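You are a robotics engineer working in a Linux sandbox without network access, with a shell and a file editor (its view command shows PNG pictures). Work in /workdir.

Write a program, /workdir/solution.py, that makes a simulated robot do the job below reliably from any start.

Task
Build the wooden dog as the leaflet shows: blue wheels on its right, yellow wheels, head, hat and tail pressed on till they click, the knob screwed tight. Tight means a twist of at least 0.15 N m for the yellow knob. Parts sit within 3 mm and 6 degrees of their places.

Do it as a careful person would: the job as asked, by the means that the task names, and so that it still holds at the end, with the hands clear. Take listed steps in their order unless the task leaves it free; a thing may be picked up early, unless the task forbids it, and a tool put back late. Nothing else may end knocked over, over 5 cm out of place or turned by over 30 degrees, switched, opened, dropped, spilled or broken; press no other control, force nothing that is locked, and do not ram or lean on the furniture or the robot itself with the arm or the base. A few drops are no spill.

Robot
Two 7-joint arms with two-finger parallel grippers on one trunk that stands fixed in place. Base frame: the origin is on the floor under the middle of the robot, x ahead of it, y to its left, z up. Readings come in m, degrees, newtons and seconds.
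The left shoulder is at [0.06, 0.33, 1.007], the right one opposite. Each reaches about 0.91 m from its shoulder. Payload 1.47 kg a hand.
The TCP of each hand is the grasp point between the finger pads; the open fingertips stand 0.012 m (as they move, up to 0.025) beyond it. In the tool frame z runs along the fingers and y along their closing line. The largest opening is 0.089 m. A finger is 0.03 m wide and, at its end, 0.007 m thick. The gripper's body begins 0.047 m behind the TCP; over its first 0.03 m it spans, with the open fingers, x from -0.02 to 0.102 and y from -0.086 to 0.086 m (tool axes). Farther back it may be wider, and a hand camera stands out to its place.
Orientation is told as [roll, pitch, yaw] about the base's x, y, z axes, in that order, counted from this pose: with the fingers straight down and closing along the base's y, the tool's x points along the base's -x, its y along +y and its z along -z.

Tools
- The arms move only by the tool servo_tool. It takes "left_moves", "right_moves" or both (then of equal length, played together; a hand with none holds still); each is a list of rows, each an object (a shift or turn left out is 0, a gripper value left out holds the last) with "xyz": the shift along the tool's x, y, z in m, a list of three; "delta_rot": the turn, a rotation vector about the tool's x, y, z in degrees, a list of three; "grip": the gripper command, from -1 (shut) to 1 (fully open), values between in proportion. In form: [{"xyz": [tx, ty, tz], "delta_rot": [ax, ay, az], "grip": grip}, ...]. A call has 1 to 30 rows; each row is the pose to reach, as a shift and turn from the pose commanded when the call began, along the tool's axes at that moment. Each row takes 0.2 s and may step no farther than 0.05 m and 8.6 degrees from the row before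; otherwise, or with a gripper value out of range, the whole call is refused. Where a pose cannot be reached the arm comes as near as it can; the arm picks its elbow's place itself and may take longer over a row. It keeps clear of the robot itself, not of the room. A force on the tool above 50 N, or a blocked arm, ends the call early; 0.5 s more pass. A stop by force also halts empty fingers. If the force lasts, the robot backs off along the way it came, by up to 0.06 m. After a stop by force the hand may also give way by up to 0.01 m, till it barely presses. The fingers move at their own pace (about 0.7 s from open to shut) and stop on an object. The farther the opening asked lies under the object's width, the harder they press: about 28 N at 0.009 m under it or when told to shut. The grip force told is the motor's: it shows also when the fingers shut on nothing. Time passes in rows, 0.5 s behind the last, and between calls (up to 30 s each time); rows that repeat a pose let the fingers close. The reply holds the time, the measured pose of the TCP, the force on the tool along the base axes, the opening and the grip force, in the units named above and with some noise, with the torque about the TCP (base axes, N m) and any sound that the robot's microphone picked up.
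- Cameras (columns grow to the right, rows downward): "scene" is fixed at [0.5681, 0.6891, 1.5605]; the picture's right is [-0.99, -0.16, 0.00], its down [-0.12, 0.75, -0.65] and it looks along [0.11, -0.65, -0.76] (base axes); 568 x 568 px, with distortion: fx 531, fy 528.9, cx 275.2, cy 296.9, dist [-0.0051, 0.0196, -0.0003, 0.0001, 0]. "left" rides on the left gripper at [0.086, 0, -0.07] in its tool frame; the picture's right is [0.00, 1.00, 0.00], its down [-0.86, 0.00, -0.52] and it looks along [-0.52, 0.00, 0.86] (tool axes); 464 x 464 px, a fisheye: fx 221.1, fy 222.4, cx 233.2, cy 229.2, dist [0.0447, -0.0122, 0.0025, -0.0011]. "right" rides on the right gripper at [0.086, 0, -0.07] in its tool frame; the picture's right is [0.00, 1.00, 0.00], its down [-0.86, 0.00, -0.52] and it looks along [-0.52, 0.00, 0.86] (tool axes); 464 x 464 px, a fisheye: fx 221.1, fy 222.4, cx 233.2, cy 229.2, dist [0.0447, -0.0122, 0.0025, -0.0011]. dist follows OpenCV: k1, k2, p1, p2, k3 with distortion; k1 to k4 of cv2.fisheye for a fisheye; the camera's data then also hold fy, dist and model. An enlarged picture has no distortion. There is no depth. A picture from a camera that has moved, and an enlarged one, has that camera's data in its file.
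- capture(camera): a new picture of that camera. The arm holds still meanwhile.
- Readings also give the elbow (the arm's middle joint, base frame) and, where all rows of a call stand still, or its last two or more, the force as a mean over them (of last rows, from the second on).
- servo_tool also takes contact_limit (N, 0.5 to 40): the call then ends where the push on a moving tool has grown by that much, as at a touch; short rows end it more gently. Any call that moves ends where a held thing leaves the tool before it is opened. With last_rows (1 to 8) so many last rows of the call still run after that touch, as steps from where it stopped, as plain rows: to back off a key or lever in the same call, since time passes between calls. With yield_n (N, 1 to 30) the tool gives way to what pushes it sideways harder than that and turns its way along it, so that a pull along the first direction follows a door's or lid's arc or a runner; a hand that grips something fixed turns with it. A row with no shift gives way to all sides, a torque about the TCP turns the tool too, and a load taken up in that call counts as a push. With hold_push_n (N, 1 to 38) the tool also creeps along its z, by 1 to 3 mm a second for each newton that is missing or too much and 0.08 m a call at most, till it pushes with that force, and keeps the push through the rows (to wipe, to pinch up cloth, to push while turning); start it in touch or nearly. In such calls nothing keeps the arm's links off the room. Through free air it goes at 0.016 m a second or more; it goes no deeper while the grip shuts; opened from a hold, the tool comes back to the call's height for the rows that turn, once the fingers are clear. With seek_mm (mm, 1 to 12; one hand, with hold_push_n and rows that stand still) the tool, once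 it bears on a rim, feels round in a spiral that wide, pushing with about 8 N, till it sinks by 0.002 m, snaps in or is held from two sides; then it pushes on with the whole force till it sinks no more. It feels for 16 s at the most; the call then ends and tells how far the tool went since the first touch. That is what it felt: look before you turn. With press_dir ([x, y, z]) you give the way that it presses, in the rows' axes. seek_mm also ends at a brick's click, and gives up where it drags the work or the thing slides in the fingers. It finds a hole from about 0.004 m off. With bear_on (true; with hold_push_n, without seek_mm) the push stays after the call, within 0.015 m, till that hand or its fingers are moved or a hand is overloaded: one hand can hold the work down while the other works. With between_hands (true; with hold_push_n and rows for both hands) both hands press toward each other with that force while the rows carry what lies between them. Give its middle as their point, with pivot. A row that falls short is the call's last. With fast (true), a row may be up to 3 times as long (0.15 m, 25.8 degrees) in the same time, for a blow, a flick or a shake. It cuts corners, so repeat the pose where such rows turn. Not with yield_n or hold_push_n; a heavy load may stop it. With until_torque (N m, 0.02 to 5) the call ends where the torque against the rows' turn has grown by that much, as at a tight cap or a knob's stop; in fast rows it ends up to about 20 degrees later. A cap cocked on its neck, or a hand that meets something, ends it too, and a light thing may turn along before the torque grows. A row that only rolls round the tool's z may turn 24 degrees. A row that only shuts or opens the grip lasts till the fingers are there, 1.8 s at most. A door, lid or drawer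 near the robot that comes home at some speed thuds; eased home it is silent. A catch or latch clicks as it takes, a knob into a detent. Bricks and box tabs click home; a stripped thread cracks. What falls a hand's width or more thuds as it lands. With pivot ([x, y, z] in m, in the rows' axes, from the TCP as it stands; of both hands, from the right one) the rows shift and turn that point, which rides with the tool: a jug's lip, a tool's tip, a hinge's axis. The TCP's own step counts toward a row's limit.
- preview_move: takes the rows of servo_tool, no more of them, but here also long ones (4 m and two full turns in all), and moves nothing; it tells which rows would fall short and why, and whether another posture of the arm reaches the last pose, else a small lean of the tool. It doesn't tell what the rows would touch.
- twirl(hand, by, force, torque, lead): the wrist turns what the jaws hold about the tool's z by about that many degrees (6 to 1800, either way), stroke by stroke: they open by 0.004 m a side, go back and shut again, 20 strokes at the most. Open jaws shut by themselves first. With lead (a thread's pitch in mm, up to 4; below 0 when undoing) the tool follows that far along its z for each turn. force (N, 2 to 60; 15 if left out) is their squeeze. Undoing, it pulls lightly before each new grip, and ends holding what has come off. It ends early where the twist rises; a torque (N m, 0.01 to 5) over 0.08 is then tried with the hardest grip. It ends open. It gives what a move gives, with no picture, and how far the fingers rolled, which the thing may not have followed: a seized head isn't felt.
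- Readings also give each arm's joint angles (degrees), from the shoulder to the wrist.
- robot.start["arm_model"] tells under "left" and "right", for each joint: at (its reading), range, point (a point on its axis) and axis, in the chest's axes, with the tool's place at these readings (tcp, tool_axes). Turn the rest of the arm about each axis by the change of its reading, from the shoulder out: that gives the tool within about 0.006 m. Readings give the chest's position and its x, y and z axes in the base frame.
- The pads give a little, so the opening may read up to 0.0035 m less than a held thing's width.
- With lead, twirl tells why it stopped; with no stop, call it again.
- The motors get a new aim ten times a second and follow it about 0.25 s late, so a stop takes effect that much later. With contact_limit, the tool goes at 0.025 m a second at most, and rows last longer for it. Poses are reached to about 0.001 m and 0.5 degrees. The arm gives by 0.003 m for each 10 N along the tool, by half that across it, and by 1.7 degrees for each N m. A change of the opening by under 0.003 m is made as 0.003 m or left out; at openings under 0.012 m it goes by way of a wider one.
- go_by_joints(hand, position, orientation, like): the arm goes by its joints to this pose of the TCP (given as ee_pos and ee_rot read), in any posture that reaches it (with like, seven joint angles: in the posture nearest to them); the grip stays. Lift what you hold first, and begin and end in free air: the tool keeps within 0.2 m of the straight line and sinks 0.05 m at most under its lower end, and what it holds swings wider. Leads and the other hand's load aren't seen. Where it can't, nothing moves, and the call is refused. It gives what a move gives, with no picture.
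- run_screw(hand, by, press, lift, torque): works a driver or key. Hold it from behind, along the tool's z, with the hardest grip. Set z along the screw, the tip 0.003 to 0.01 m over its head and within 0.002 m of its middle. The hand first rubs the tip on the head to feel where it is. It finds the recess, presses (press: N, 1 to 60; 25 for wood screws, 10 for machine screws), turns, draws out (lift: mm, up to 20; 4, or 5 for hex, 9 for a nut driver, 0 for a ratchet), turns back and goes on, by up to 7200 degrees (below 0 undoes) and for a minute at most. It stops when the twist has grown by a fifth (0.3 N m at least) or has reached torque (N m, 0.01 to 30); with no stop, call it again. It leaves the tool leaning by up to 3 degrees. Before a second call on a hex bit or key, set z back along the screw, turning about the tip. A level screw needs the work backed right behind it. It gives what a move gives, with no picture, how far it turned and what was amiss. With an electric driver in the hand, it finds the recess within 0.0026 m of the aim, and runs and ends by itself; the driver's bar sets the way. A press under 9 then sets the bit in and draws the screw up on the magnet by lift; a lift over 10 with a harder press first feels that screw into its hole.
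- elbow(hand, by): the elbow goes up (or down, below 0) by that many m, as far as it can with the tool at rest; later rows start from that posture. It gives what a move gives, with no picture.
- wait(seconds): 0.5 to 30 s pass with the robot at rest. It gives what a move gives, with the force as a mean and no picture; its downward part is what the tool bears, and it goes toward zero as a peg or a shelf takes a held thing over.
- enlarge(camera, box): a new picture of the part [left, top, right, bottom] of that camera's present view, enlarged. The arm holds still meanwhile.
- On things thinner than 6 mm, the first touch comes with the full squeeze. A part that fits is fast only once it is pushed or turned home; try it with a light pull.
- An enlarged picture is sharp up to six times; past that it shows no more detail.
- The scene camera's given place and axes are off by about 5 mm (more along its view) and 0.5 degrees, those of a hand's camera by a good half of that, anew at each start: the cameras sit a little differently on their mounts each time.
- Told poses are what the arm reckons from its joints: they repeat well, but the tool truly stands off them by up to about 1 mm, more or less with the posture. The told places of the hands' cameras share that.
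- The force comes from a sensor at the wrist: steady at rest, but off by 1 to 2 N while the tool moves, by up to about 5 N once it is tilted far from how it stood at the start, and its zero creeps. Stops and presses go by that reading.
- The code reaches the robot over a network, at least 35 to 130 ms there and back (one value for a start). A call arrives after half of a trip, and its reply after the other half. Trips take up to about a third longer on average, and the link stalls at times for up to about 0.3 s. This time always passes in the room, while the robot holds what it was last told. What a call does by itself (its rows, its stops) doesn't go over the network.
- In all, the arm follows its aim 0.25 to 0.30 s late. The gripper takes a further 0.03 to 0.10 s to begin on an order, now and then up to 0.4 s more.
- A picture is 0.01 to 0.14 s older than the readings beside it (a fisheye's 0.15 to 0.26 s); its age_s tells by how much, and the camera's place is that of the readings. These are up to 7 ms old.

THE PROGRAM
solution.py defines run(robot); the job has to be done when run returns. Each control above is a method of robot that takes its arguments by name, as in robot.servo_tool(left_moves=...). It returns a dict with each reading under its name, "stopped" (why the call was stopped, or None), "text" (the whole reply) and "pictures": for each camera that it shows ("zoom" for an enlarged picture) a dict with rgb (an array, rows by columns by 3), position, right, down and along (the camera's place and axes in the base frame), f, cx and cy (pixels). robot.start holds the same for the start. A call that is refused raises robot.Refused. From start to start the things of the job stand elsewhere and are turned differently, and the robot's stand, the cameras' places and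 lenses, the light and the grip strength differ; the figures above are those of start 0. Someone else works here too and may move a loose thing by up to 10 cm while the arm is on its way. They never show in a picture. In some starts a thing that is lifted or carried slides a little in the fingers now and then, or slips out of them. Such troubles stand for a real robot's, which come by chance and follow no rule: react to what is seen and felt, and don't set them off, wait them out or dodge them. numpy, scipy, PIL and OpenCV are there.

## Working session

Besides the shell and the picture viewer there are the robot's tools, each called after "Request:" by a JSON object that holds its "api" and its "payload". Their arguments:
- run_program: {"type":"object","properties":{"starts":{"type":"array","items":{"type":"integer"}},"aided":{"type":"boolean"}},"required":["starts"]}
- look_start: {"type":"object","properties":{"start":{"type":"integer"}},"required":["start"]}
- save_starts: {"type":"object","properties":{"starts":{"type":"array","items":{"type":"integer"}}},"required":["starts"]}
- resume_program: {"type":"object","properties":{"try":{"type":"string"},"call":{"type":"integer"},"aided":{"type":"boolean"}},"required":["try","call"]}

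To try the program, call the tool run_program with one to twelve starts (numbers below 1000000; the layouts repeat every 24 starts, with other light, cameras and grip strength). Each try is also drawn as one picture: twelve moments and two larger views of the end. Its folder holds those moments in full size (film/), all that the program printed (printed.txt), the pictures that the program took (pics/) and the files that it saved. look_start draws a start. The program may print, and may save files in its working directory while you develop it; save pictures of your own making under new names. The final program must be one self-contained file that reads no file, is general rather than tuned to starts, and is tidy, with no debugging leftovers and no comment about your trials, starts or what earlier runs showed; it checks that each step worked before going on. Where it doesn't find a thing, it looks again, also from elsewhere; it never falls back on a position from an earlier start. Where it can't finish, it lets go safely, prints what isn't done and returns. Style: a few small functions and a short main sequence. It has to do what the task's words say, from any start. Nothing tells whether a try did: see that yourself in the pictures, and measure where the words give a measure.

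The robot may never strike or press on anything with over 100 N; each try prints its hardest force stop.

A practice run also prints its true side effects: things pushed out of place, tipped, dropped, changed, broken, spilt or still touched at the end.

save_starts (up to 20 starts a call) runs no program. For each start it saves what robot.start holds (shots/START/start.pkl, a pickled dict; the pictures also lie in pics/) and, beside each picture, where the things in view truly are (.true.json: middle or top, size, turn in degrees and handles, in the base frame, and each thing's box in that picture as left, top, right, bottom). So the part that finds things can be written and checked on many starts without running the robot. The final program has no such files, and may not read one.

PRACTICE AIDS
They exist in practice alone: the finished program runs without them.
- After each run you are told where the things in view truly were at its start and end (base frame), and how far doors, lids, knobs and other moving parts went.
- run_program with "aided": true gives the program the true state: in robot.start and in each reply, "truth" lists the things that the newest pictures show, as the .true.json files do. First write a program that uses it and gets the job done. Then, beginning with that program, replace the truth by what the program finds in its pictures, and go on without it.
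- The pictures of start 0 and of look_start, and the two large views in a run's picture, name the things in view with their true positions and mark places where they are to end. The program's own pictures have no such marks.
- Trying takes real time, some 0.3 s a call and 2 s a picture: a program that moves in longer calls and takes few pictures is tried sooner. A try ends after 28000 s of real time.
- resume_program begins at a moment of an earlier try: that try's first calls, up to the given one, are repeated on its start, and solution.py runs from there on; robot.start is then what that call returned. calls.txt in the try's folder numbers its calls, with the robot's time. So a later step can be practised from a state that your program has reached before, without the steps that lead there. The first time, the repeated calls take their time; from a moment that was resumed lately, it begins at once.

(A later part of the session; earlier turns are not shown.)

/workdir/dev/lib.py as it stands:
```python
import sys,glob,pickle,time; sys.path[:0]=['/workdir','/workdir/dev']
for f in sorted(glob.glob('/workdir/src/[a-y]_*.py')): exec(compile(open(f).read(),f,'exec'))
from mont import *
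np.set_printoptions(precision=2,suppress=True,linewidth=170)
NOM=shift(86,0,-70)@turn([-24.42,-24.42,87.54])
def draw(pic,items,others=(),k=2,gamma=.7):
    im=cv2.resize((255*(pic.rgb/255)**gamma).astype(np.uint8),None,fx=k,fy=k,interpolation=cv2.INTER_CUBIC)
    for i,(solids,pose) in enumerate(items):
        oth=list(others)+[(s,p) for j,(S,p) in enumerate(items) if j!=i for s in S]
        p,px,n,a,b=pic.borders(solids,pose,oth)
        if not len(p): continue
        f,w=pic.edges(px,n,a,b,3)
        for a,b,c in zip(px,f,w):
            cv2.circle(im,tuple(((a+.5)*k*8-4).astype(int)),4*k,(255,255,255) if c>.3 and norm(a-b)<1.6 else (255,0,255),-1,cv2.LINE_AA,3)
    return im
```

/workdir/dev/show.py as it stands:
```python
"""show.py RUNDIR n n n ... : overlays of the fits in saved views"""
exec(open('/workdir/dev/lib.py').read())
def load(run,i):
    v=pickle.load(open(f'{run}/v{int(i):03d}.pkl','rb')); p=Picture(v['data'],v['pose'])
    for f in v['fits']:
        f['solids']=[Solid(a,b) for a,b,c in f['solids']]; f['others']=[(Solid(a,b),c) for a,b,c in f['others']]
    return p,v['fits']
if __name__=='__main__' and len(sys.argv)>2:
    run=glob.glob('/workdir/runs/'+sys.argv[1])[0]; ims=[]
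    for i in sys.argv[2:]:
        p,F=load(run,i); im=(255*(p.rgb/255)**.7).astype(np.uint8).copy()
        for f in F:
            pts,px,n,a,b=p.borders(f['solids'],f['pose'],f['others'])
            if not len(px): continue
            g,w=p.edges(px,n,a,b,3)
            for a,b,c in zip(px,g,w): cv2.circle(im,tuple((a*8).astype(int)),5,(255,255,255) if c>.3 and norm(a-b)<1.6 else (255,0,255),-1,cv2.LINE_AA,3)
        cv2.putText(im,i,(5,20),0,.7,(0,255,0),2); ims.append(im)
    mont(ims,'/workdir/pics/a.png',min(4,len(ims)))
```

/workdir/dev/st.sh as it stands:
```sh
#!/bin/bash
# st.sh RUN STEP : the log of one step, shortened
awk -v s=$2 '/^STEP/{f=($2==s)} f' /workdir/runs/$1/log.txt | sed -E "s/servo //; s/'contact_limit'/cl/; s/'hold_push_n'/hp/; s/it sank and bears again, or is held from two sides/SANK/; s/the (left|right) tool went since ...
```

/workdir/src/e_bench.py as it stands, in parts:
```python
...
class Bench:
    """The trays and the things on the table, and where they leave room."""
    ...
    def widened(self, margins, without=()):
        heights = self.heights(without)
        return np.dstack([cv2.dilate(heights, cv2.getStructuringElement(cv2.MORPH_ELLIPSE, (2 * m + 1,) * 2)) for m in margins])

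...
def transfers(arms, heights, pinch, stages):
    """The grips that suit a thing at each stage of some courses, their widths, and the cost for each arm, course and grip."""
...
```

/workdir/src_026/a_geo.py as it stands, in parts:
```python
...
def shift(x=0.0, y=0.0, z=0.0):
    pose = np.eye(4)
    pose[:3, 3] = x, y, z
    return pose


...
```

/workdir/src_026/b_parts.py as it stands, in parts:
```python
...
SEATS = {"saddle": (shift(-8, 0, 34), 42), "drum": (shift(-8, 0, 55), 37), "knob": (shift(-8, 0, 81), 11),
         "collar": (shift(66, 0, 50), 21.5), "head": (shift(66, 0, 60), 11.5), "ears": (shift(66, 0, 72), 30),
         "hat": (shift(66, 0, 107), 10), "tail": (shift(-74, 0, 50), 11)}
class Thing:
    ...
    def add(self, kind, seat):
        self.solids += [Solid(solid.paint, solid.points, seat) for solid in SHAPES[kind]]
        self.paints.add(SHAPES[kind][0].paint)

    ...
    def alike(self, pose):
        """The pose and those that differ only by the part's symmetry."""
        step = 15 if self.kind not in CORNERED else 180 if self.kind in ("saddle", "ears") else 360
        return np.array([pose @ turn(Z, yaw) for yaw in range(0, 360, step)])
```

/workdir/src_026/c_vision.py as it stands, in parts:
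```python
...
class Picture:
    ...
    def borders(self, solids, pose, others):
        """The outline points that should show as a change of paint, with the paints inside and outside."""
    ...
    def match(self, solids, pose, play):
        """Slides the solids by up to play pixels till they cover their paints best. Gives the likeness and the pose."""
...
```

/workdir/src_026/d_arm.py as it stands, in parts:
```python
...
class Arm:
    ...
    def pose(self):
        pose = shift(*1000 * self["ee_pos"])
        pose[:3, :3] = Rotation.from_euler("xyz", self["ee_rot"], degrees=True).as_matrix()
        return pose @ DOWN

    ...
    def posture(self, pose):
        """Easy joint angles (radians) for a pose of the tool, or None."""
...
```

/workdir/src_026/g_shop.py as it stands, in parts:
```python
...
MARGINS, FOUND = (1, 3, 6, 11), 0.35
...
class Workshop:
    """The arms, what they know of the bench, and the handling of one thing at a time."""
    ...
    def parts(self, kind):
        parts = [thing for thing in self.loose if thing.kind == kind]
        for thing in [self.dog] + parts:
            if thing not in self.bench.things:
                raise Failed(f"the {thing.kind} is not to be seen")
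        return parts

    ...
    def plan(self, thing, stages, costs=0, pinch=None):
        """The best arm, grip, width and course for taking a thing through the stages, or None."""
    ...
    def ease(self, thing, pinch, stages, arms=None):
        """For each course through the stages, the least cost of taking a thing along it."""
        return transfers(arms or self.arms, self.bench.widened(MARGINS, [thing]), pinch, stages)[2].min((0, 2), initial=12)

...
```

```bash
cd /workdir && python dev/show.py 027_start53 11 12 19 28; cat > /tmp/e.py <<'E'
exec(open('/workdir/dev/show.py').read().split("if __name__")[0])
for a in sys.argv[1:]:
    run,i=a.split(':')
    p,F=load('/workdir/runs/'+run,i)
    for f in F:
        print(run,i,f['pose'][:3,3],f['pose'][2,:3],'share %.2f'%f['share'],'cover %.2f'%p.match(f['solids'],f['pose'],2)[0], len(p.borders(f['solids'],f['pose'],f['others'])[0]))
E
cp /tmp/e.py dev/trials.py; python dev/trials.py 027_start53:19 027_start48:23
```

```text
027_start53 19 [730.09  10.04 729.17] [ 0.01  1.   -0.  ] share 0.84 cover 0.82 212
027_start53 19 [737.3   35.   704.61] [0. 0. 1.] share 0.57 cover 0.74 248
027_start53 19 [737.41  34.98 704.45] [-0. -0.  1.] share 0.55 cover 0.72 257
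027_start53 19 [758.85  23.17 704.89] [-0.  0.  1.] share 0.05 cover 0.48 288
027_start53 19 [735.79  35.1  707.29] [0.06 0.01 1.  ] share 0.68 cover 0.73 252
027_start53 19 [730.06  10.05 729.3 ] [ 0.  1. -0.] share 0.84 cover 0.82 212
027_start53 19 [745.09  57.75 729.31] [-0.  1. -0.] share 0.96 cover 0.83 208
027_start53 19 [775.99  37.03 729.06] [-0.  1. -0.] share 0.06 cover 0.41 235
027_start53 19 [745.33  57.8  729.42] [-0.01  1.   -0.01] share 0.96 cover 0.83 209
027_start53 19 [730.06  10.05 729.3 ] [-0. -1. -0.] share 0.84 cover 0.82 212
027_start53 19 [745.09  57.75 729.31] [ 0. -1. -0.] share 0.96 cover 0.83 208
027_start53 19 [745.33  57.8  729.42] [ 0.01 -1.   -0.01] share 0.96 cover 0.83 209
027_start48 23 [577.59  53.43 729.77] [-0.  1.  0.] share 0.51 cover 0.69 181
027_start48 23 [551.53  76.58 705.76] [-0. -0.  1.] share 0.49 cover 0.74 187
027_start48 23 [552.22  67.67 706.  ] [ 0. -0.  1.] share 0.52 cover 0.70 197
027_start48 23 [555.56  76.25 705.03] [0. 0. 1.] share 0.08 cover 0.50 206
027_start48 23 [552.13  71.35 711.61] [ 0.   -0.01  1.  ] share 0.66 cover 0.76 204
027_start48 23 [525.52  75.81 730.22] [-0.  1.  0.] share 0.70 cover 0.77 157
027_start48 23 [575.33  79.97 730.26] [ 0.  1. -0.] share 0.66 cover 0.77 170
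027_start48 23 [565.69  31.24 729.04] [0. 1. 0.] share 0.07 cover 0.44 197
027_start48 23 [526.27  67.29 735.43] [0.06 1.   0.01] share 0.89 cover 0.78 168
027_start48 23 [525.52  75.81 730.22] [ 0. -1.  0.] share 0.70 cover 0.77 157
027_start48 23 [575.33  79.97 730.26] [-0. -1. -0.] share 0.66 cover 0.77 170
027_start48 23 [526.28  67.3  735.43] [-0.06 -1.    0.01] share 0.89 cover 0.78 168
```

View /workdir/pics/a.png

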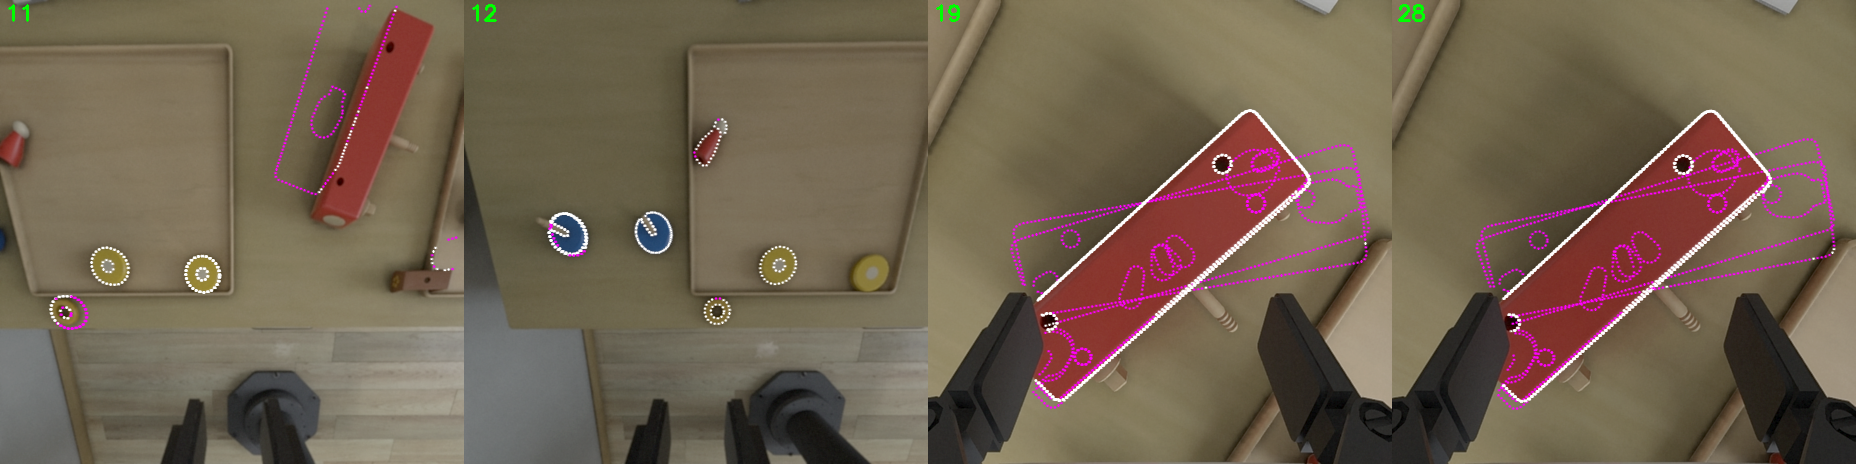

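```bash
cd /workdir && sh dev/st.sh 027_start51 12 150 | grep -v "search \(body\|tail\)" | head -60
```

```text
STEP 12 putting the hat on call 907
 v113 search hat 0.82 [ 648.29 -324.65  710.09] up [-0.  0.  1.]
 PICK hat right lean 0 -> 1 w24 tcp [ 0.    0.   28.43] to [ 639.83 -109.61  824.48] [-0.01 -0.    1.  ]
 #915 t1832 r {cl: 6} [ 647.9 -324.6  738.4] F [0.2, -0.4, 0.3] w35.8 g0  
 v114 fit red 41 share 0.78 at [621.61 -45.73 717.22] moved [0.26 0.98 0.01 0.43 0.15 0.  ]
 v115 fit blue 2 share 0.88 at [ 640.37 -109.66  845.79] moved [ 0.16 -0.07  0.21 -0.45  0.11 -0.  ]
 #924 t1843 r {cl: 3} [ 640.8 -109.4  865.4] F [0.2, -0.2, 0.8] w23.7 g28  
 #926 t1846 r {cl: 5} [ 641.3 -109.3  861.7] F [0.3, -0.2, 1.4] w23.7 g28 7: TOUCH 
 #931 t1852 r {cl: 5} [ 642.7 -108.9  861.6] F [0.0, -0.1, 1.0] w23.7 g28 7: TOUCH 
 #932 t1863 r {hp: 10, 'seek_mm': 3} [ 639.3 -111.3  855.3] F [1.3, -0.3, 1.7] w23.0 g28 3: SANK : [-0.0037, -0.0022, -0.0062]
 #933 t1864 r {cl: 3} [ 639.5 -111.2  855.3] F [0.6, -0.2, 1.7] w23.0 g28 4: TOUCH 
 v116 fit red 41 share 0.80 at [620.8  -46.88 717.21] moved [-0.8  -1.15 -0.    0.11 -0.67 -3.36]
 v117 fit blue 2 share 0.38 at [ 634.89 -111.48  825.24] moved [ 0.35  0.28 -0.78 -0.82  0.12 -0.05]
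 SEATED hat False [ 0.  0.  2. -0. -0.  0.]
 v118 fit red 41 share 0.78 at [620.47 -47.28 717.26] moved [-0.33 -0.39  0.04 -0.2   0.06  0.04]
 v119 fit blue 2 share 0.33 at [ 636.5  -111.25  822.28] moved [ 2.15  0.51 -3.99  0.03  0.63  0.38]
 SEATED hat False [ 0.  0.  2. -0. -0.  0.]
 v120 fit red 41 share 0.82 at [620.33 -47.65 717.24] moved [-0.14 -0.38 -0.02 -0.11 -0.03 -0.25]
 v121 fit blue 2 share 0.32 at [ 635.31 -110.52  825.56] moved [ 1.42  1.48 -0.83 -0.01  0.92  0.1 ]
 SEATED hat False [ 0.  0.  2. -0. -0.  0.]
 PICK hat right lean 0 -> 0 w24 tcp [ 0.    0.   24.93] to [ 633.88 -111.99  828.89] [ 0. -0.  1.]
 #955 t1897 r {cl: 6} [ 633.1 -111.7  854.3] F [0.2, -0.6, 0.7] w34.9 g0  
MISHAP the hat does not sit right
 #960 t1907 r {cl: 3} [ 633.4 -111.6  864.2] F [0.3, -0.2, 0.8] w23.7 g28  
 #961 t1909 r {cl: 3} [ 633.1 -112.4  853.2] F [0.2, -0.3, 1.3] w23.7 g28 6: TOUCH 
 v122 search hat 0.00 [ 629.99 -113.08  828.25] up [-0. -0.  1.]
 v122 search hat 0.51 [ 833.97 -680.2   716.82] up [-1.  0. -0.]
MISHAP the hat is not to be seen
 v126 search hat 0.00 [ 631.64 -114.29  828.22] up [-0. -0.  1.]
 v126 search hat 0.50 [ 775.89 -670.83  716.82] up [-1.  0. -0.]
MISHAP the hat is not to be seen
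 v130 search hat 0.01 [ 636.56 -110.66  828.25] up [-0. -0.  1.]
 v130 search hat 0.50 [ 772.09 -675.67  716.81] up [-1. -0.  0.]
MISHAP the hat is not to be seen
 v134 search hat 0.00 [ 630.61 -113.72  828.25] up [-0. -0.  1.]
 v134 search hat 0.53 [ 843.81 -671.79  716.79] up [-1. -0.  0.]
MISHAP the hat is not to be seen
```

```bash
cd /workdir && python dev/show.py 027_start51 114 115 116 117 118 119 120 121; sh dev/st.sh 027_start51 11 150 | tail -8
```

```text
 v109 fit red 37 share 0.80 at [621.37 -46.45 717.1 ] moved [ 0.02 -0.83 -0.34 -0.16 -0.31 -0.14]
 v110 fit brown 4 share 0.71 at [ 639.12 -109.12  831.91] moved [ 0.25  0.49  0.75  0.81 -0.1   0.54]
 #895 t1799 r {cl: 3} [ 639.7 -110.   856.3] F [-0.1, -0.3, 0.2] w58.9 g27  
 #900 t1808 r {cl: 5} [ 639.7 -109.5  826.7] F [-0.1, -0.2, 0.4] w58.9 g28  
 #901 t1810 r {cl: 5} [ 639.9 -109.5  822.4] F [0.0, -0.6, 3.0] w58.9 g28  
 v111 fit red 37 share 0.73 at [621.34 -46.71 717.21] moved [-0.03 -0.26  0.11 -0.09 -0.05  0.25]
 v112 fit brown 4 share 0.95 at [ 640.15 -109.77  789.24] moved [ 0.56  0.06 -0.24  0.48 -0.18 -0.84]
 SEATED ears True [ 0.09  0.56 -0.24  0.3   0.42 -0.83]
```

View /workdir/pics/a.png

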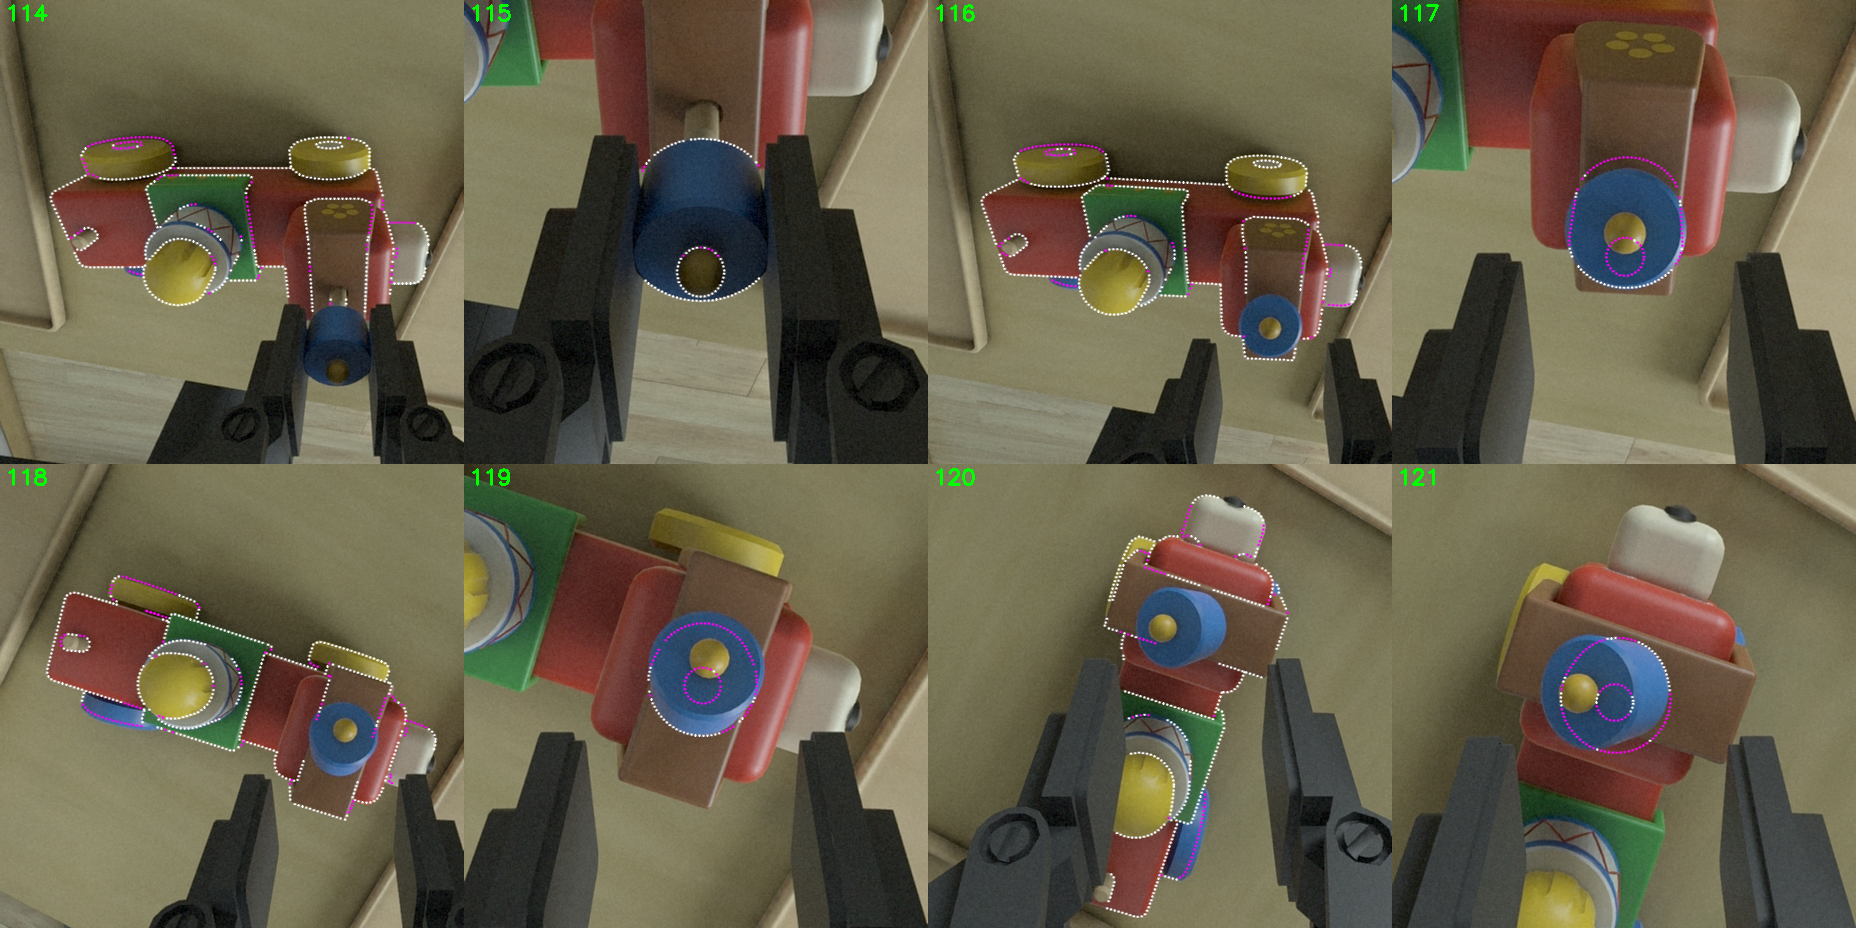

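```bash
cd /workdir && grep -n -B4 "out of reach" runs/027_start52/log.txt runs/027_start57/log.txt | cut -c1-170 | sed 's/runs.027_//; s/.log.txt//' | grep -v "search \(tail\|knob\|collar\|drum\|ears\)"; sh dev/st.sh 027_start52 12 150 | grep -v "search \(body\|tail\)" | head -40
```

```text
start52-15-    v2 search hat 0.68 [ 777.64 -149.58  709.99] up [0. 0. 1.]
start52-17-STEP 1 mounting the blue wheels call 20
start52-18-    v6 search blue wheel 0.00 [764.82 386.53 709.92] up [-0. -0.  1.]
start52:19:MISHAP the place is out of reach
--
start52-326-STEP 12 putting the hat on call 723
start52-327-INJECT drag hat
start52-328-    v96 search hat 0.76 [ 775.75 -149.74  710.13] up [-0. -0.  1.]
start52-329-    DRAG hat
start52:330:MISHAP the place is out of reach
--
start52-354-     #804 t1615 servo l {'contact_limit': 6} [689.5  23.6 798.7] F [0.5, -1.6, -0.7] T [0.18, 0.0, 0.07] w35.9 g0  
start52-355-    v108 search hat 0.69 [706.06  20.47 716.65] up [-1. -0.  0.]
start52-356-    DRAG hat
start52:357:MISHAP the place is out of reach
--
start52-361-     #826 t1696 servo r {'contact_limit': 6} [691.6  -0.1 800.5] F [1.5, -0.1, 2.5] T [0.15, -0.03, -0.06] w59.5 g0  
start52-362-    v113 search hat 0.64 [706.25  19.18 716.56] up [-1.  0.  0.]
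start52-363-    DRAG hat
start52:364:MISHAP the place is out of reach
--
start52-368-     #850 t1774 servo l {'contact_limit': 6} [690.7  -0.6 801.1] F [2.0, -1.9, 2.1] T [0.37, 0.14, 0.12] w60.1 g1  
start52-369-    v118 search hat 0.73 [705.99  20.37 716.55] up [-1.  0.  0.]
start52-370-    DRAG hat
start52:371:MISHAP the place is out of reach
--
start57-414-    v130 search body 0.35 [660.91 200.89 721.54] up [-0.01 -0.01  1.  ]
start57-415-    v130 search hat 0.44 [ 860.6  -270.39  716.84] up [-1. -0. -0.]
start57-417-    v134 search hat 0.41 [ 888.47 -262.86  716.82] up [-1.  0. -0.]
start57:418:MISHAP the place is out of reach
STEP 12 putting the hat on call 723
INJECT drag hat
 v96 search hat 0.76 [ 775.75 -149.74  710.13] up [-0. -0.  1.]
 DRAG hat
MISHAP the place is out of reach
 v97 search hat 0.69 [ 777.01 -150.45  710.09] up [-0. -0.  1.]
 #749 t1494 r {cl: 6} [ 757.5 -138.9  798.7] F [-0.5, -0.8, 0.5] w12.0 g0  
 v101 search hat 0.78 [ 775.75 -149.45  710.18] up [-0.  0.  1.]
 PICK hat right lean 30 -> 30 w24 tcp [-4.25  1.14 32.62] to [637.66 160.72 823.89] [-0.  0.  1.]
 #755 t1503 r {cl: 6} [ 772.1 -147.9  742.8] F [0.0, -0.9, 0.7] w35.9 g0  
 v102 fit red 41 share 0.86 at [654.37  94.45 717.16] moved [-0.04 -2.14  0.1   0.01 -0.09 -0.51]
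 v103 fit blue 2 share 0.90 at [637.02 159.83 846.05] moved [ 0.39 -0.07 -0.5  -0.16 -1.19  0.01]
INJECT offset ('hat', 437)
 #764 t1516 r {cl: 3} [632.7 155.8 869.3] F [-0.4, -0.7, 0.4] w23.7 g28  
 #769 t1522 r {cl: 5} [632.6 155.7 866.5] F [0.1, -0.3, 1.2] w23.7 g27 7: TOUCH 
 #770 t1532 r {hp: 10, 'seek_mm': 3} [630.8 154.5 861.2] F [0.3, -0.6, 1.6] w23.7 g28 3: SANK : [-0.0015, -0.0017, -0.0051]
 #771 t1534 r {cl: 3} [630.7 155.2 861.4] F [0.0, -0.7, 1.6] w23.7 g28 4: TOUCH 
INJECT takeoff hat
 PICK hat left lean 0 -> 0 w24 tcp [ 0.    0.   24.93] to [638.03 158.73 828.47] [-0. -0.  1.]
 #779 t1552 l {cl: 6} [638.8 158.7 853. ] F [0.4, -1.7, -1.1] w35.1 g0  
MISHAP made to doubt
 #782 t1560 l {cl: 3} [638.7 158.5 863.4] F [0.7, -1.7, -1.0] w23.7 g28  
 #783 t1562 l {cl: 3} [638.9 159.  857.4] F [0.5, -1.9, -0.3] w23.7 g28 4: TOUCH 
 v104 search hat 0.50 [712.56   2.85 716.8 ] up [-1.  0. -0.]
 #804 t1615 l {cl: 6} [689.5  23.6 798.7] F [0.5, -1.6, -0.7] w35.9 g0  
 v108 search hat 0.69 [706.06  20.47 716.65] up [-1. -0.  0.]
 DRAG hat
MISHAP the place is out of reach
 v109 search hat 0.44 [702.41   8.17 716.8 ] up [-1. -0.  0.]
 #826 t1696 r {cl: 6} [691.6  -0.1 800.5] F [1.5, -0.1, 2.5] w59.5 g0  
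 v113 search hat 0.64 [706.25  19.18 716.56] up [-1.  0.  0.]
 DRAG hat
MISHAP the place is out of reach
 v114 search hat 0.43 [705.4   19.3  716.81] up [-1. -0.  0.]
 #850 t1774 l {cl: 6} [690.7  -0.6 801.1] F [2.0, -1.9, 2.1] w60.1 g1  
 v118 search hat 0.73 [705.99  20.37 716.55] up [-1.  0.  0.]
 DRAG hat
MISHAP the place is out of reach
```

```bash
cd /workdir && for s in 54 57 58; do echo == $s; sh dev/st.sh 027_start$s 9 130 | grep -E "STEP|INJECT|DRAG|PICK|MISHAP|search collar" | head -24; done
```

```text
== 54
STEP 9 putting the collar on call 529
 v61 search collar 0.92 [615.19 612.7  705.02] up [-0. -0.  1.]
 PICK collar left lean 0 -> 0 w38 tcp [ 0.    0.   26.08] to [580. 312. 710.] [0. 0. 1.]
 v63 search collar 0.93 [580.03 312.28 710.11] up [-0.01 -0.    1.  ]
 PICK collar left lean 1 -> 0 w38 tcp [ 0.    0.   26.08] to [580. 264. 710.] [0. 0. 1.]
 v65 search collar 0.94 [580.31 264.96 710.04] up [-0. -0.  1.]
 PICK collar left lean 0 -> 0 w38 tcp [ 0.    0.   26.08] to [580. 264. 710.] [0. 0. 1.]
 v67 search collar 0.95 [579.71 263.92 710.04] up [-0.  0.  1.]
 PICK collar left lean 0 -> 0 w38 tcp [ 0.    0.   26.08] to [580. 264. 710.] [0. 0. 1.]
 v69 search collar 0.95 [580.28 264.31 710.04] up [-0. -0.  1.]
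 PICK collar left lean 0 -> 0 w38 tcp [ 0.    0.   26.08] to [580. 264. 710.] [0. 0. 1.]
 v71 search collar 0.95 [579.49 265.21 710.01] up [-0. -0.  1.]
 PICK collar left lean 0 -> 0 w38 tcp [ 0.    0.   26.08] to [580. 264. 710.] [0. 0. 1.]
MISHAP the collar cannot be brought to its place
 v73 search collar 0.78 [579.42 265.66 710.01] up [-0.  0.  1.]
 v77 search collar 0.94 [580.05 264.75 710.01] up [-0.  0.  1.]
 PICK collar left lean 0 -> 0 w38 tcp [ 0.    0.   26.08] to [580. 264. 710.] [0. 0. 1.]
 v79 search collar 0.94 [580.71 264.09 710.08] up [0. 0. 1.]
 PICK collar left lean 0 -> 0 w38 tcp [ 0.    0.   26.08] to [580. 264. 710.] [0. 0. 1.]
 v81 search collar 0.94 [580.34 264.26 710.04] up [-0. -0.  1.]
 PICK collar left lean 0 -> 0 w38 tcp [ 0.    0.   26.08] to [580. 264. 710.] [0. 0. 1.]
 v83 search collar 0.94 [580.23 264.3  710.07] up [0. 0. 1.]
 PICK collar left lean 0 -> 0 w38 tcp [ 0.    0.   26.08] to [580. 264. 710.] [0. 0. 1.]
 v85 search collar 0.94 [580.09 263.91 710.04] up [-0.  0.  1.]
== 57
STEP 9 putting the collar on call 459
 v53 search collar 0.94 [755.91 391.57 704.98] up [-0. -0.  1.]
 PICK collar left lean 0 -> 0 w38 tcp [-1.81  6.76 26.08] to [628. 424. 705.] [0. 0. 1.]
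 v55 search collar 0.95 [628.59 423.95 705.08] up [ 0. -0.  1.]
 PICK collar left lean 0 -> 0 w38 tcp [ 0.    0.   26.08] to [628. 424. 705.] [0. 0. 1.]
 v57 search collar 0.95 [627.78 423.86 705.01] up [-0.  0.  1.]
 PICK collar left lean 0 -> 0 w38 tcp [ 0.    0.   26.08] to [628. 424. 705.] [0. 0. 1.]
 v59 search collar 0.95 [628.24 423.51 705.12] up [-0.01 -0.    1.  ]
 PICK collar left lean 0 -> 0 w38 tcp [ 0.    0.   26.08] to [628. 424. 705.] [0. 0. 1.]
 v61 search collar 0.95 [628.34 424.26 705.13] up [-0.   -0.01  1.  ]
 PICK collar left lean 0 -> 0 w38 tcp [ 0.    0.   26.08] to [628. 424. 705.] [0. 0. 1.]
 v63 search collar 0.95 [628.27 423.62 705.06] up [-0. -0.  1.]
 PICK collar left lean 0 -> 0 w38 tcp [ 0.    0.   26.08] to [628. 424. 705.] [0. 0. 1.]
MISHAP the collar cannot be brought to its place
 v65 search collar 0.74 [629.2  423.81 704.94] up [-0. -0.  1.]
 v69 search collar 0.94 [628.34 424.29 705.  ] up [-0.  0.  1.]
 PICK collar left lean 0 -> 0 w38 tcp [ 0.    0.   26.08] to [628. 424. 705.] [0. 0. 1.]
 v71 search collar 0.94 [627.69 423.48 705.08] up [-0.  0.  1.]
 PICK collar left lean 0 -> 0 w38 tcp [ 0.    0.   26.08] to [628. 424. 705.] [0. 0. 1.]
 v73 search collar 0.94 [628.34 423.47 704.99] up [-0.  0.  1.]
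 PICK collar left lean 0 -> 0 w38 tcp [ 0.    0.   26.08] to [628. 424. 705.] [0. 0. 1.]
 v75 search collar 0.94 [627.7  424.18 705.1 ] up [-0.  0.  1.]
 PICK collar left lean 0 -> 0 w38 tcp [ 0.    0.   26.08] to [628. 424. 705.] [0. 0. 1.]
 v77 search collar 0.94 [627.56 425.01 705.04] up [-0.  0.  1.]
== 58
STEP 9 putting the collar on call 849
 v97 search collar 0.92 [476.73 289.27 705.14] up [-0. -0.  1.]
 PICK collar left lean 0 -> 0 w38 tcp [ 0.    0.   26.08] to [596. 264. 710.] [0. 0. 1.]
 v99 search collar 0.93 [596.48 263.36 710.16] up [-0.  0.  1.]
 PICK collar left lean 0 -> 0 w38 tcp [ 0.    0.   26.08] to [596. 264. 710.] [0. 0. 1.]
 v101 search collar 0.94 [596.8  263.45 710.19] up [0. 0. 1.]
 PICK collar left lean 0 -> 0 w38 tcp [ 0.    0.   26.08] to [596. 264. 710.] [0. 0. 1.]
 v103 search collar 0.93 [596.37 263.6  710.22] up [-0. -0.  1.]
 PICK collar left lean 0 -> 0 w38 tcp [ 0.    0.   26.08] to [596. 264. 710.] [0. 0. 1.]
 v105 search collar 0.93 [596.68 263.86 710.13] up [-0.  0.  1.]
 PICK collar left lean 0 -> 0 w38 tcp [ 0.    0.   26.08] to [596. 264. 710.] [0. 0. 1.]
 v107 search collar 0.92 [595.86 264.26 710.2 ] up [-0.  0.  1.]
 PICK collar left lean 0 -> 0 w38 tcp [ 0.    0.   26.08] to [596. 264. 710.] [0. 0. 1.]
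MISHAP the collar cannot be brought to its place
 v109 search collar 0.85 [598.74 264.69 710.07] up [0. 0. 1.]
 v113 search collar 0.92 [596.68 263.29 710.21] up [-0.    0.01  1.  ]
 PICK collar left lean 0 -> 0 w38 tcp [ 0.    0.   26.08] to [596. 264. 710.] [0. 0. 1.]
 v115 search collar 0.91 [596.   263.2  710.17] up [-0.  0.  1.]
 PICK collar left lean 0 -> 0 w38 tcp [ 0.    0.   26.08] to [596. 264. 710.] [0. 0. 1.]
 v117 search collar 0.92 [595.55 263.64 710.15] up [-0.  0.  1.]
 PICK collar left lean 0 -> 0 w38 tcp [ 0.    0.   26.08] to [596. 264. 710.] [0. 0. 1.]
 v119 search collar 0.92 [596.85 263.67 710.23] up [0. 0. 1.]
 PICK collar left lean 0 -> 0 w38 tcp [ 0.    0.   26.08] to [596. 264. 710.] [0. 0. 1.]
 v121 search collar 0.92 [596.45 263.68 710.3 ] up [0.   0.01 1.  ]
```

```bash
cd /workdir && cat dev/dry2.py | head -50; sh dev/st.sh 027_start54 9 130 | grep -E "STEP|INJECT|DRAG|PICK|MISHAP" | tail -5;  sh dev/st.sh 027_start57 9 130 | grep -E "STEP|INJECT|DRAG|PICK|MISHAP" | tail -4
```

```text
"""dry2.py LAYOUT : every kind x rest, fallen at random places: how fetch goes"""
src=open('/workdir/dev/dry.py').read().split("del STEPS[0]")[0]
exec(src)
Arm.descend=nop; Arm.rise=nop
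def touch(self,tops): LINE.append('DRAG'); return self.arms[0]
Workshop.touch=touch
class R: pass
import os
s=int(sys.argv[1]); rng=np.random.default_rng(s); kinds=[k.replace('_',' ') for k in sys.argv[2:]] or [k for k in RESTS if k!='body']
for kind in kinds:
  for ri,rest in enumerate(sum(RESTS[kind],[])):
    for wall in (0,1):
        if ri==0 and not wall: continue
        r=R(); r.start=pickle.load(open(f'/workdir/shots/{s}/start.pkl','rb')); shop=Workshop(r); t=time.time(); LINE.clear()
        T,L=pickle.load(open(f'/workdir/dev/lay{s}.pkl','rb')); shop.bench=B=Bench(T); B.things=[Thing(*a) for a in L]
        shop.dog=[t for t in B.things if t.kind=='body'][0]
        order=['blue wheel','yellow wheel',*SEATS]
        B.things=[t for t in B.things if t.kind=='body' or order.index(t.kind)>=order.index(kind)]; shop.loose=[t for t in B.things if t.kind!='body']
        th=[t for t in shop.loose if t.kind==kind][0]; room=B.room([th]); walls=B.room(B.things); c=shift(*-th.solids[0].points.mean(0))
        for _ in range(20000):
            p=B.settle(th,shift(*th.middle()[:2]+rng.normal(0,50,2))@turn(Z,rng.uniform(0,360))@rest@c); P=th.points(p); m=covered(P) if room[cells(P)].min()>0.5 else None
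            if m is not None and room[m].min()>0.5 and B.ground[m].min()==TRAY_FLOOR and (walls[m].min()<2.5 if wall else room[m].min()>10): break
        th.pose=p
        if kind in SEATS: goal=shop.dog.pose@shift(z=12)@SEATS[kind][0]
        else: goal=shift(600,450,780 if kind=='yellow wheel' else 790)
        try: shop.fetch(th,th.alike(goal))
        except Failed as e: LINE.append(f'!!! {e}')
        print(kind,ri,'wall' if wall else 'open',p[:2,3].round(),' '.join(l.split(':')[-1] for l in LINE),'%.0fs'%(time.time()-t),flush=True)
 PICK collar left lean 0 -> 0 w38 tcp [ 0.    0.   26.08] to [580. 264. 710.] [0. 0. 1.]
 PICK collar left lean 0 -> 0 w38 tcp [ 0.    0.   26.08] to [580. 264. 710.] [0. 0. 1.]
 PICK collar left lean 0 -> 0 w38 tcp [ 0.    0.   26.08] to [580. 264. 710.] [0. 0. 1.]
MISHAP the collar cannot be brought to its place
 PICK collar left lean 0 -> 0 w38 tcp [ 0.    0.   26.08] to [563.86  17.03 767.08] [0. 0. 1.]
 PICK collar left lean 0 -> 0 w38 tcp [ 0.    0.   26.08] to [628. 424. 705.] [0. 0. 1.]
 PICK collar left lean 0 -> 0 w38 tcp [ 0.    0.   26.08] to [628. 424. 705.] [0. 0. 1.]
MISHAP the collar cannot be brought to its place
 PICK collar left lean 0 -> 0 w38 tcp [ 0.    0.   26.08] to [656.84 263.34 771.66] [0. 0. 1.]
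```

```bash
cd /workdir && cat dev/dry.py; cat dev/lean.py
```

```text
"""dry run of the planning on true layouts"""
exec(open('/workdir/dev/d14.py').read().rsplit("if __name__",1)[0])
LINE=[]
def log(*a): pass
_plan=Workshop.plan; _tr=transfers
def transfers(*a,**k):
    global LAST
    LAST=_tr(*a,**k); return LAST
def plan(self,thing,stages,costs=0,pinch=None):
    p=_plan(self,thing,stages,costs,pinch)
    if p and not (pinch and np.ndim(costs)):
        g=[i for i in range(len(LAST[0])) if (LAST[0][i]==p[1]).all()][0]; k=0 if stages[-1].ndim==2 else [i for i in range(len(stages[-1])) if (stages[-1][i]==p[3][-1]).all()][0]
        tl=[round(np.degrees(np.arccos(min(1,-(c@p[1])[2,2])))) for c in (p[3][0],p[3][-1])]
        LINE.append(f"{(pinch or thing.pinch()).replace("lying ","_")[:4]}:{p[0].side[0].upper()}{LAST[2][self.arms.index(p[0]),k,g]:.1f}"+(f"/{tl[0]},{tl[1]}" if max(tl)>16 else '')+(f"@{p[3][-1][0,3]:.0f},{p[3][-1][1,3]:.0f}" if thing is self.dog and not pinch else ''))
    return p
def pick(self,thing,arm,grip,width,course): arm.held,arm.hold=thing,grip; return arm,course[-1]
def set_down(self,arm,goal): arm.held.pose=self.bench.settle(arm.held,goal); arm.held=None
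def sink(self,arm,goal,*a): arm.held.pose=goal; return True
def release(self,arm,t): arm.held=None
nop=lambda *a,**k:None
for k,v in dict(plan=plan,pick=pick,set_down=set_down,sink=sink,release=release,inspect=nop,reach=nop,locate=nop,measure_hold=nop,shows=lambda *a,**k:True).items(): setattr(Workshop,k,v)
Arm.follow=nop; Arm.push=lambda s,*a:setattr(s,"clicked",True); Arm.go=nop; Arm.grip=nop
def brace(shop):
    p=bracing_plan(shop)
    if not p: raise Failed('no brace')
    LINE.append('brace:%s/%.0f,%s,b%.0f,nose%.0f'%(p[0].side[0].upper(),np.degrees(np.arccos(-p[1][2,2])),'up' if p[1][2,0]>0 else 'dn',np.degrees(np.arctan2(-p[1][1,2],-p[1][0,2])),np.degrees(np.arctan2(shop.dog.pose[1,0],shop.dog.pose[0,0]))))
del STEPS[0]
STEPS[7]=('brace',brace)
Arm.descend=lambda *a,**k:True; Arm.rise=nop
_dr=Workshop.drag
def drag(s,t): LINE.append('DRAG'); _dr(s,t)
Workshop.drag=drag
class R:
    def twirl(self,**k): return self.start
for s in map(int,sys.argv[1:]):
    r=R(); r.start=pickle.load(open(f'/workdir/shots/{s}/start.pkl','rb')); shop=Workshop(r); t=time.time(); LINE.clear()
    T,L=pickle.load(open(f'/workdir/dev/lay{s}.pkl','rb')); shop.bench=Bench(T); shop.bench.things=[Thing(*a) for a in L]
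    shop.dog=[t for t in shop.bench.things if t.kind=='body'][0]; shop.loose=[t for t in shop.bench.things if t.kind!='body']
    for name,step in STEPS:
        try: step(shop)
        except Failed as e: LINE.append(f'!!!{name}: {e}'); break
    print(s,' '.join(LINE[-int(__import__('os').environ.get('N',99)):]),'%.0fs'%(time.time()-t),flush=True)
"""lean.py RUNS : how loose fits score against flat ones in the saved close views"""
exec(open('/workdir/dev/show.py').read().split("if __name__")[0])
import re
LEANING=(6,6,4,10,10,6)
for run in sorted(sum([glob.glob('/workdir/runs/'+a) for a in sys.argv[1:]],[])):
    L=re.findall(r'v(\d+) search (.*?) (\d\.\d\d) \[(.*?)\] up \[(.*?)\]',open(run+'/log.txt').read())
    ids=[l[0] for l in L]
    for v,kind,score,at,up in L:
        if ids.count(v)>1 or float(score)>=0.82 or float(score)<0.2: continue
        p,F=load(run,v); best={}
        for f in F:
            s=max(p.match(f['solids'],f['pose'],2)[0],0)**.6*f['share']**.4; key=tuple(f['pose'][2,:3].round(0)+0.0)
            if s>best.get(key,(0,))[0]: best[key]=(s,f)
        out=[]
        for key,(s,f) in sorted(best.items(),key=lambda b:-b[1][0])[:3]:
            pose,share=p.fit(f['solids'],f['pose'],LEANING,f['others'],reaches=(5,12)); s2=max(p.match(f['solids'],pose,2)[0],0)**.6*share**.4
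            d=apart(f['pose'],pose); out.append('%s %.2f>%.2f (%.0fmm %.0fdeg)'%(np.array(key,int),s,s2,norm(d[:3]),np.degrees(np.arccos(min(1,pose[2,:3]@f['pose'][2,:3])))))
        print(run[-11:],v,kind,score,' | '.join(out),flush=True)
```

```bash
cd /workdir && cat > dev/state.py <<'E'
exec(open('/workdir/dev/show.py').read().split("if __name__")[0])
def log(*a): pass
def state(run,step):
    st=pickle.load(open(f'/workdir/runs/{run}/s{int(step):02d}.pkl','rb')); n=int(run.split('start')[1].split('_')[0])
    class R: start=pickle.load(open(f'/workdir/shots/{n if __import__("os").path.exists(f"/workdir/shots/{n}") else n%24}/start.pkl','rb'))
    shop=Workshop(R()); shop.bench=Bench([np.array(t) for t in st['trays']])
    shop.dog=Thing('body',np.array(st['dog'][1])); shop.loose=[Thing(k,np.array(p)) for k,p,_ in st['loose']]
    for k,s in st['joined']: shop.dog.add(k,np.array(s))
    shop.bench.things=[shop.dog]+[t for t,l in zip(shop.loose,st['loose']) if l[2]]
    return shop
E
cat > /tmp/e.py <<'E'
exec(open('/workdir/dev/state.py').read())
for run,at in (('027_start54',(580,264,710)),('027_start57',(628,424,705)),('027_start58',(596,264,710))):
    shop=state(run,9); c=shop.parts('collar')[0]; c.pose=shift(*at); goals=c.alike(shop.dog.pose@SEATS['collar'][0])
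    print(run,goals[0][:3,3],goals[0][2,:3], shop.dog.pose[:3,0])
    g,w,t=transfers(shop.arms,shop.bench.widened(MARGINS,[c]),'collar',[c.pose,goals]); print(t.shape,np.isfinite(t).sum((1,2)))
    n=0
    for i in np.argsort(t,axis=None)[:400:25]:
        a,k,j=np.unravel_index(i,t.shape)
        print(a,k,j,'%.2f'%t[a,k,j],[shop.arms[a].posture(shift(z=z)@p@g[j]) is not None for p in (c.pose,goals[k]) for z in (0,50)], (goals[k]@g[j])[:3,0])
    print(shop.plan(c,[c.pose,goals]) is not None, shop.ease(c,'collar',[c.pose[None],goals[0]]))
E
python /tmp/e.py
```

```text
027_start54 [566.09  15.26 766.18] [-0.01  0.    1.  ] [-0.   -1.   -0.01]
(2, 24, 0) [0 0]
False [12.]
027_start57 [656.4  264.27 771.03] [-0.01  0.    1.  ] [-0.02  1.   -0.01]
(2, 24, 0) [0 0]
False [12.]
027_start58 [588.94 113.96 765.67] [-0. -0.  1.] [-0.  1. -0.]
(2, 24, 0) [0 0]
False [12.]
```

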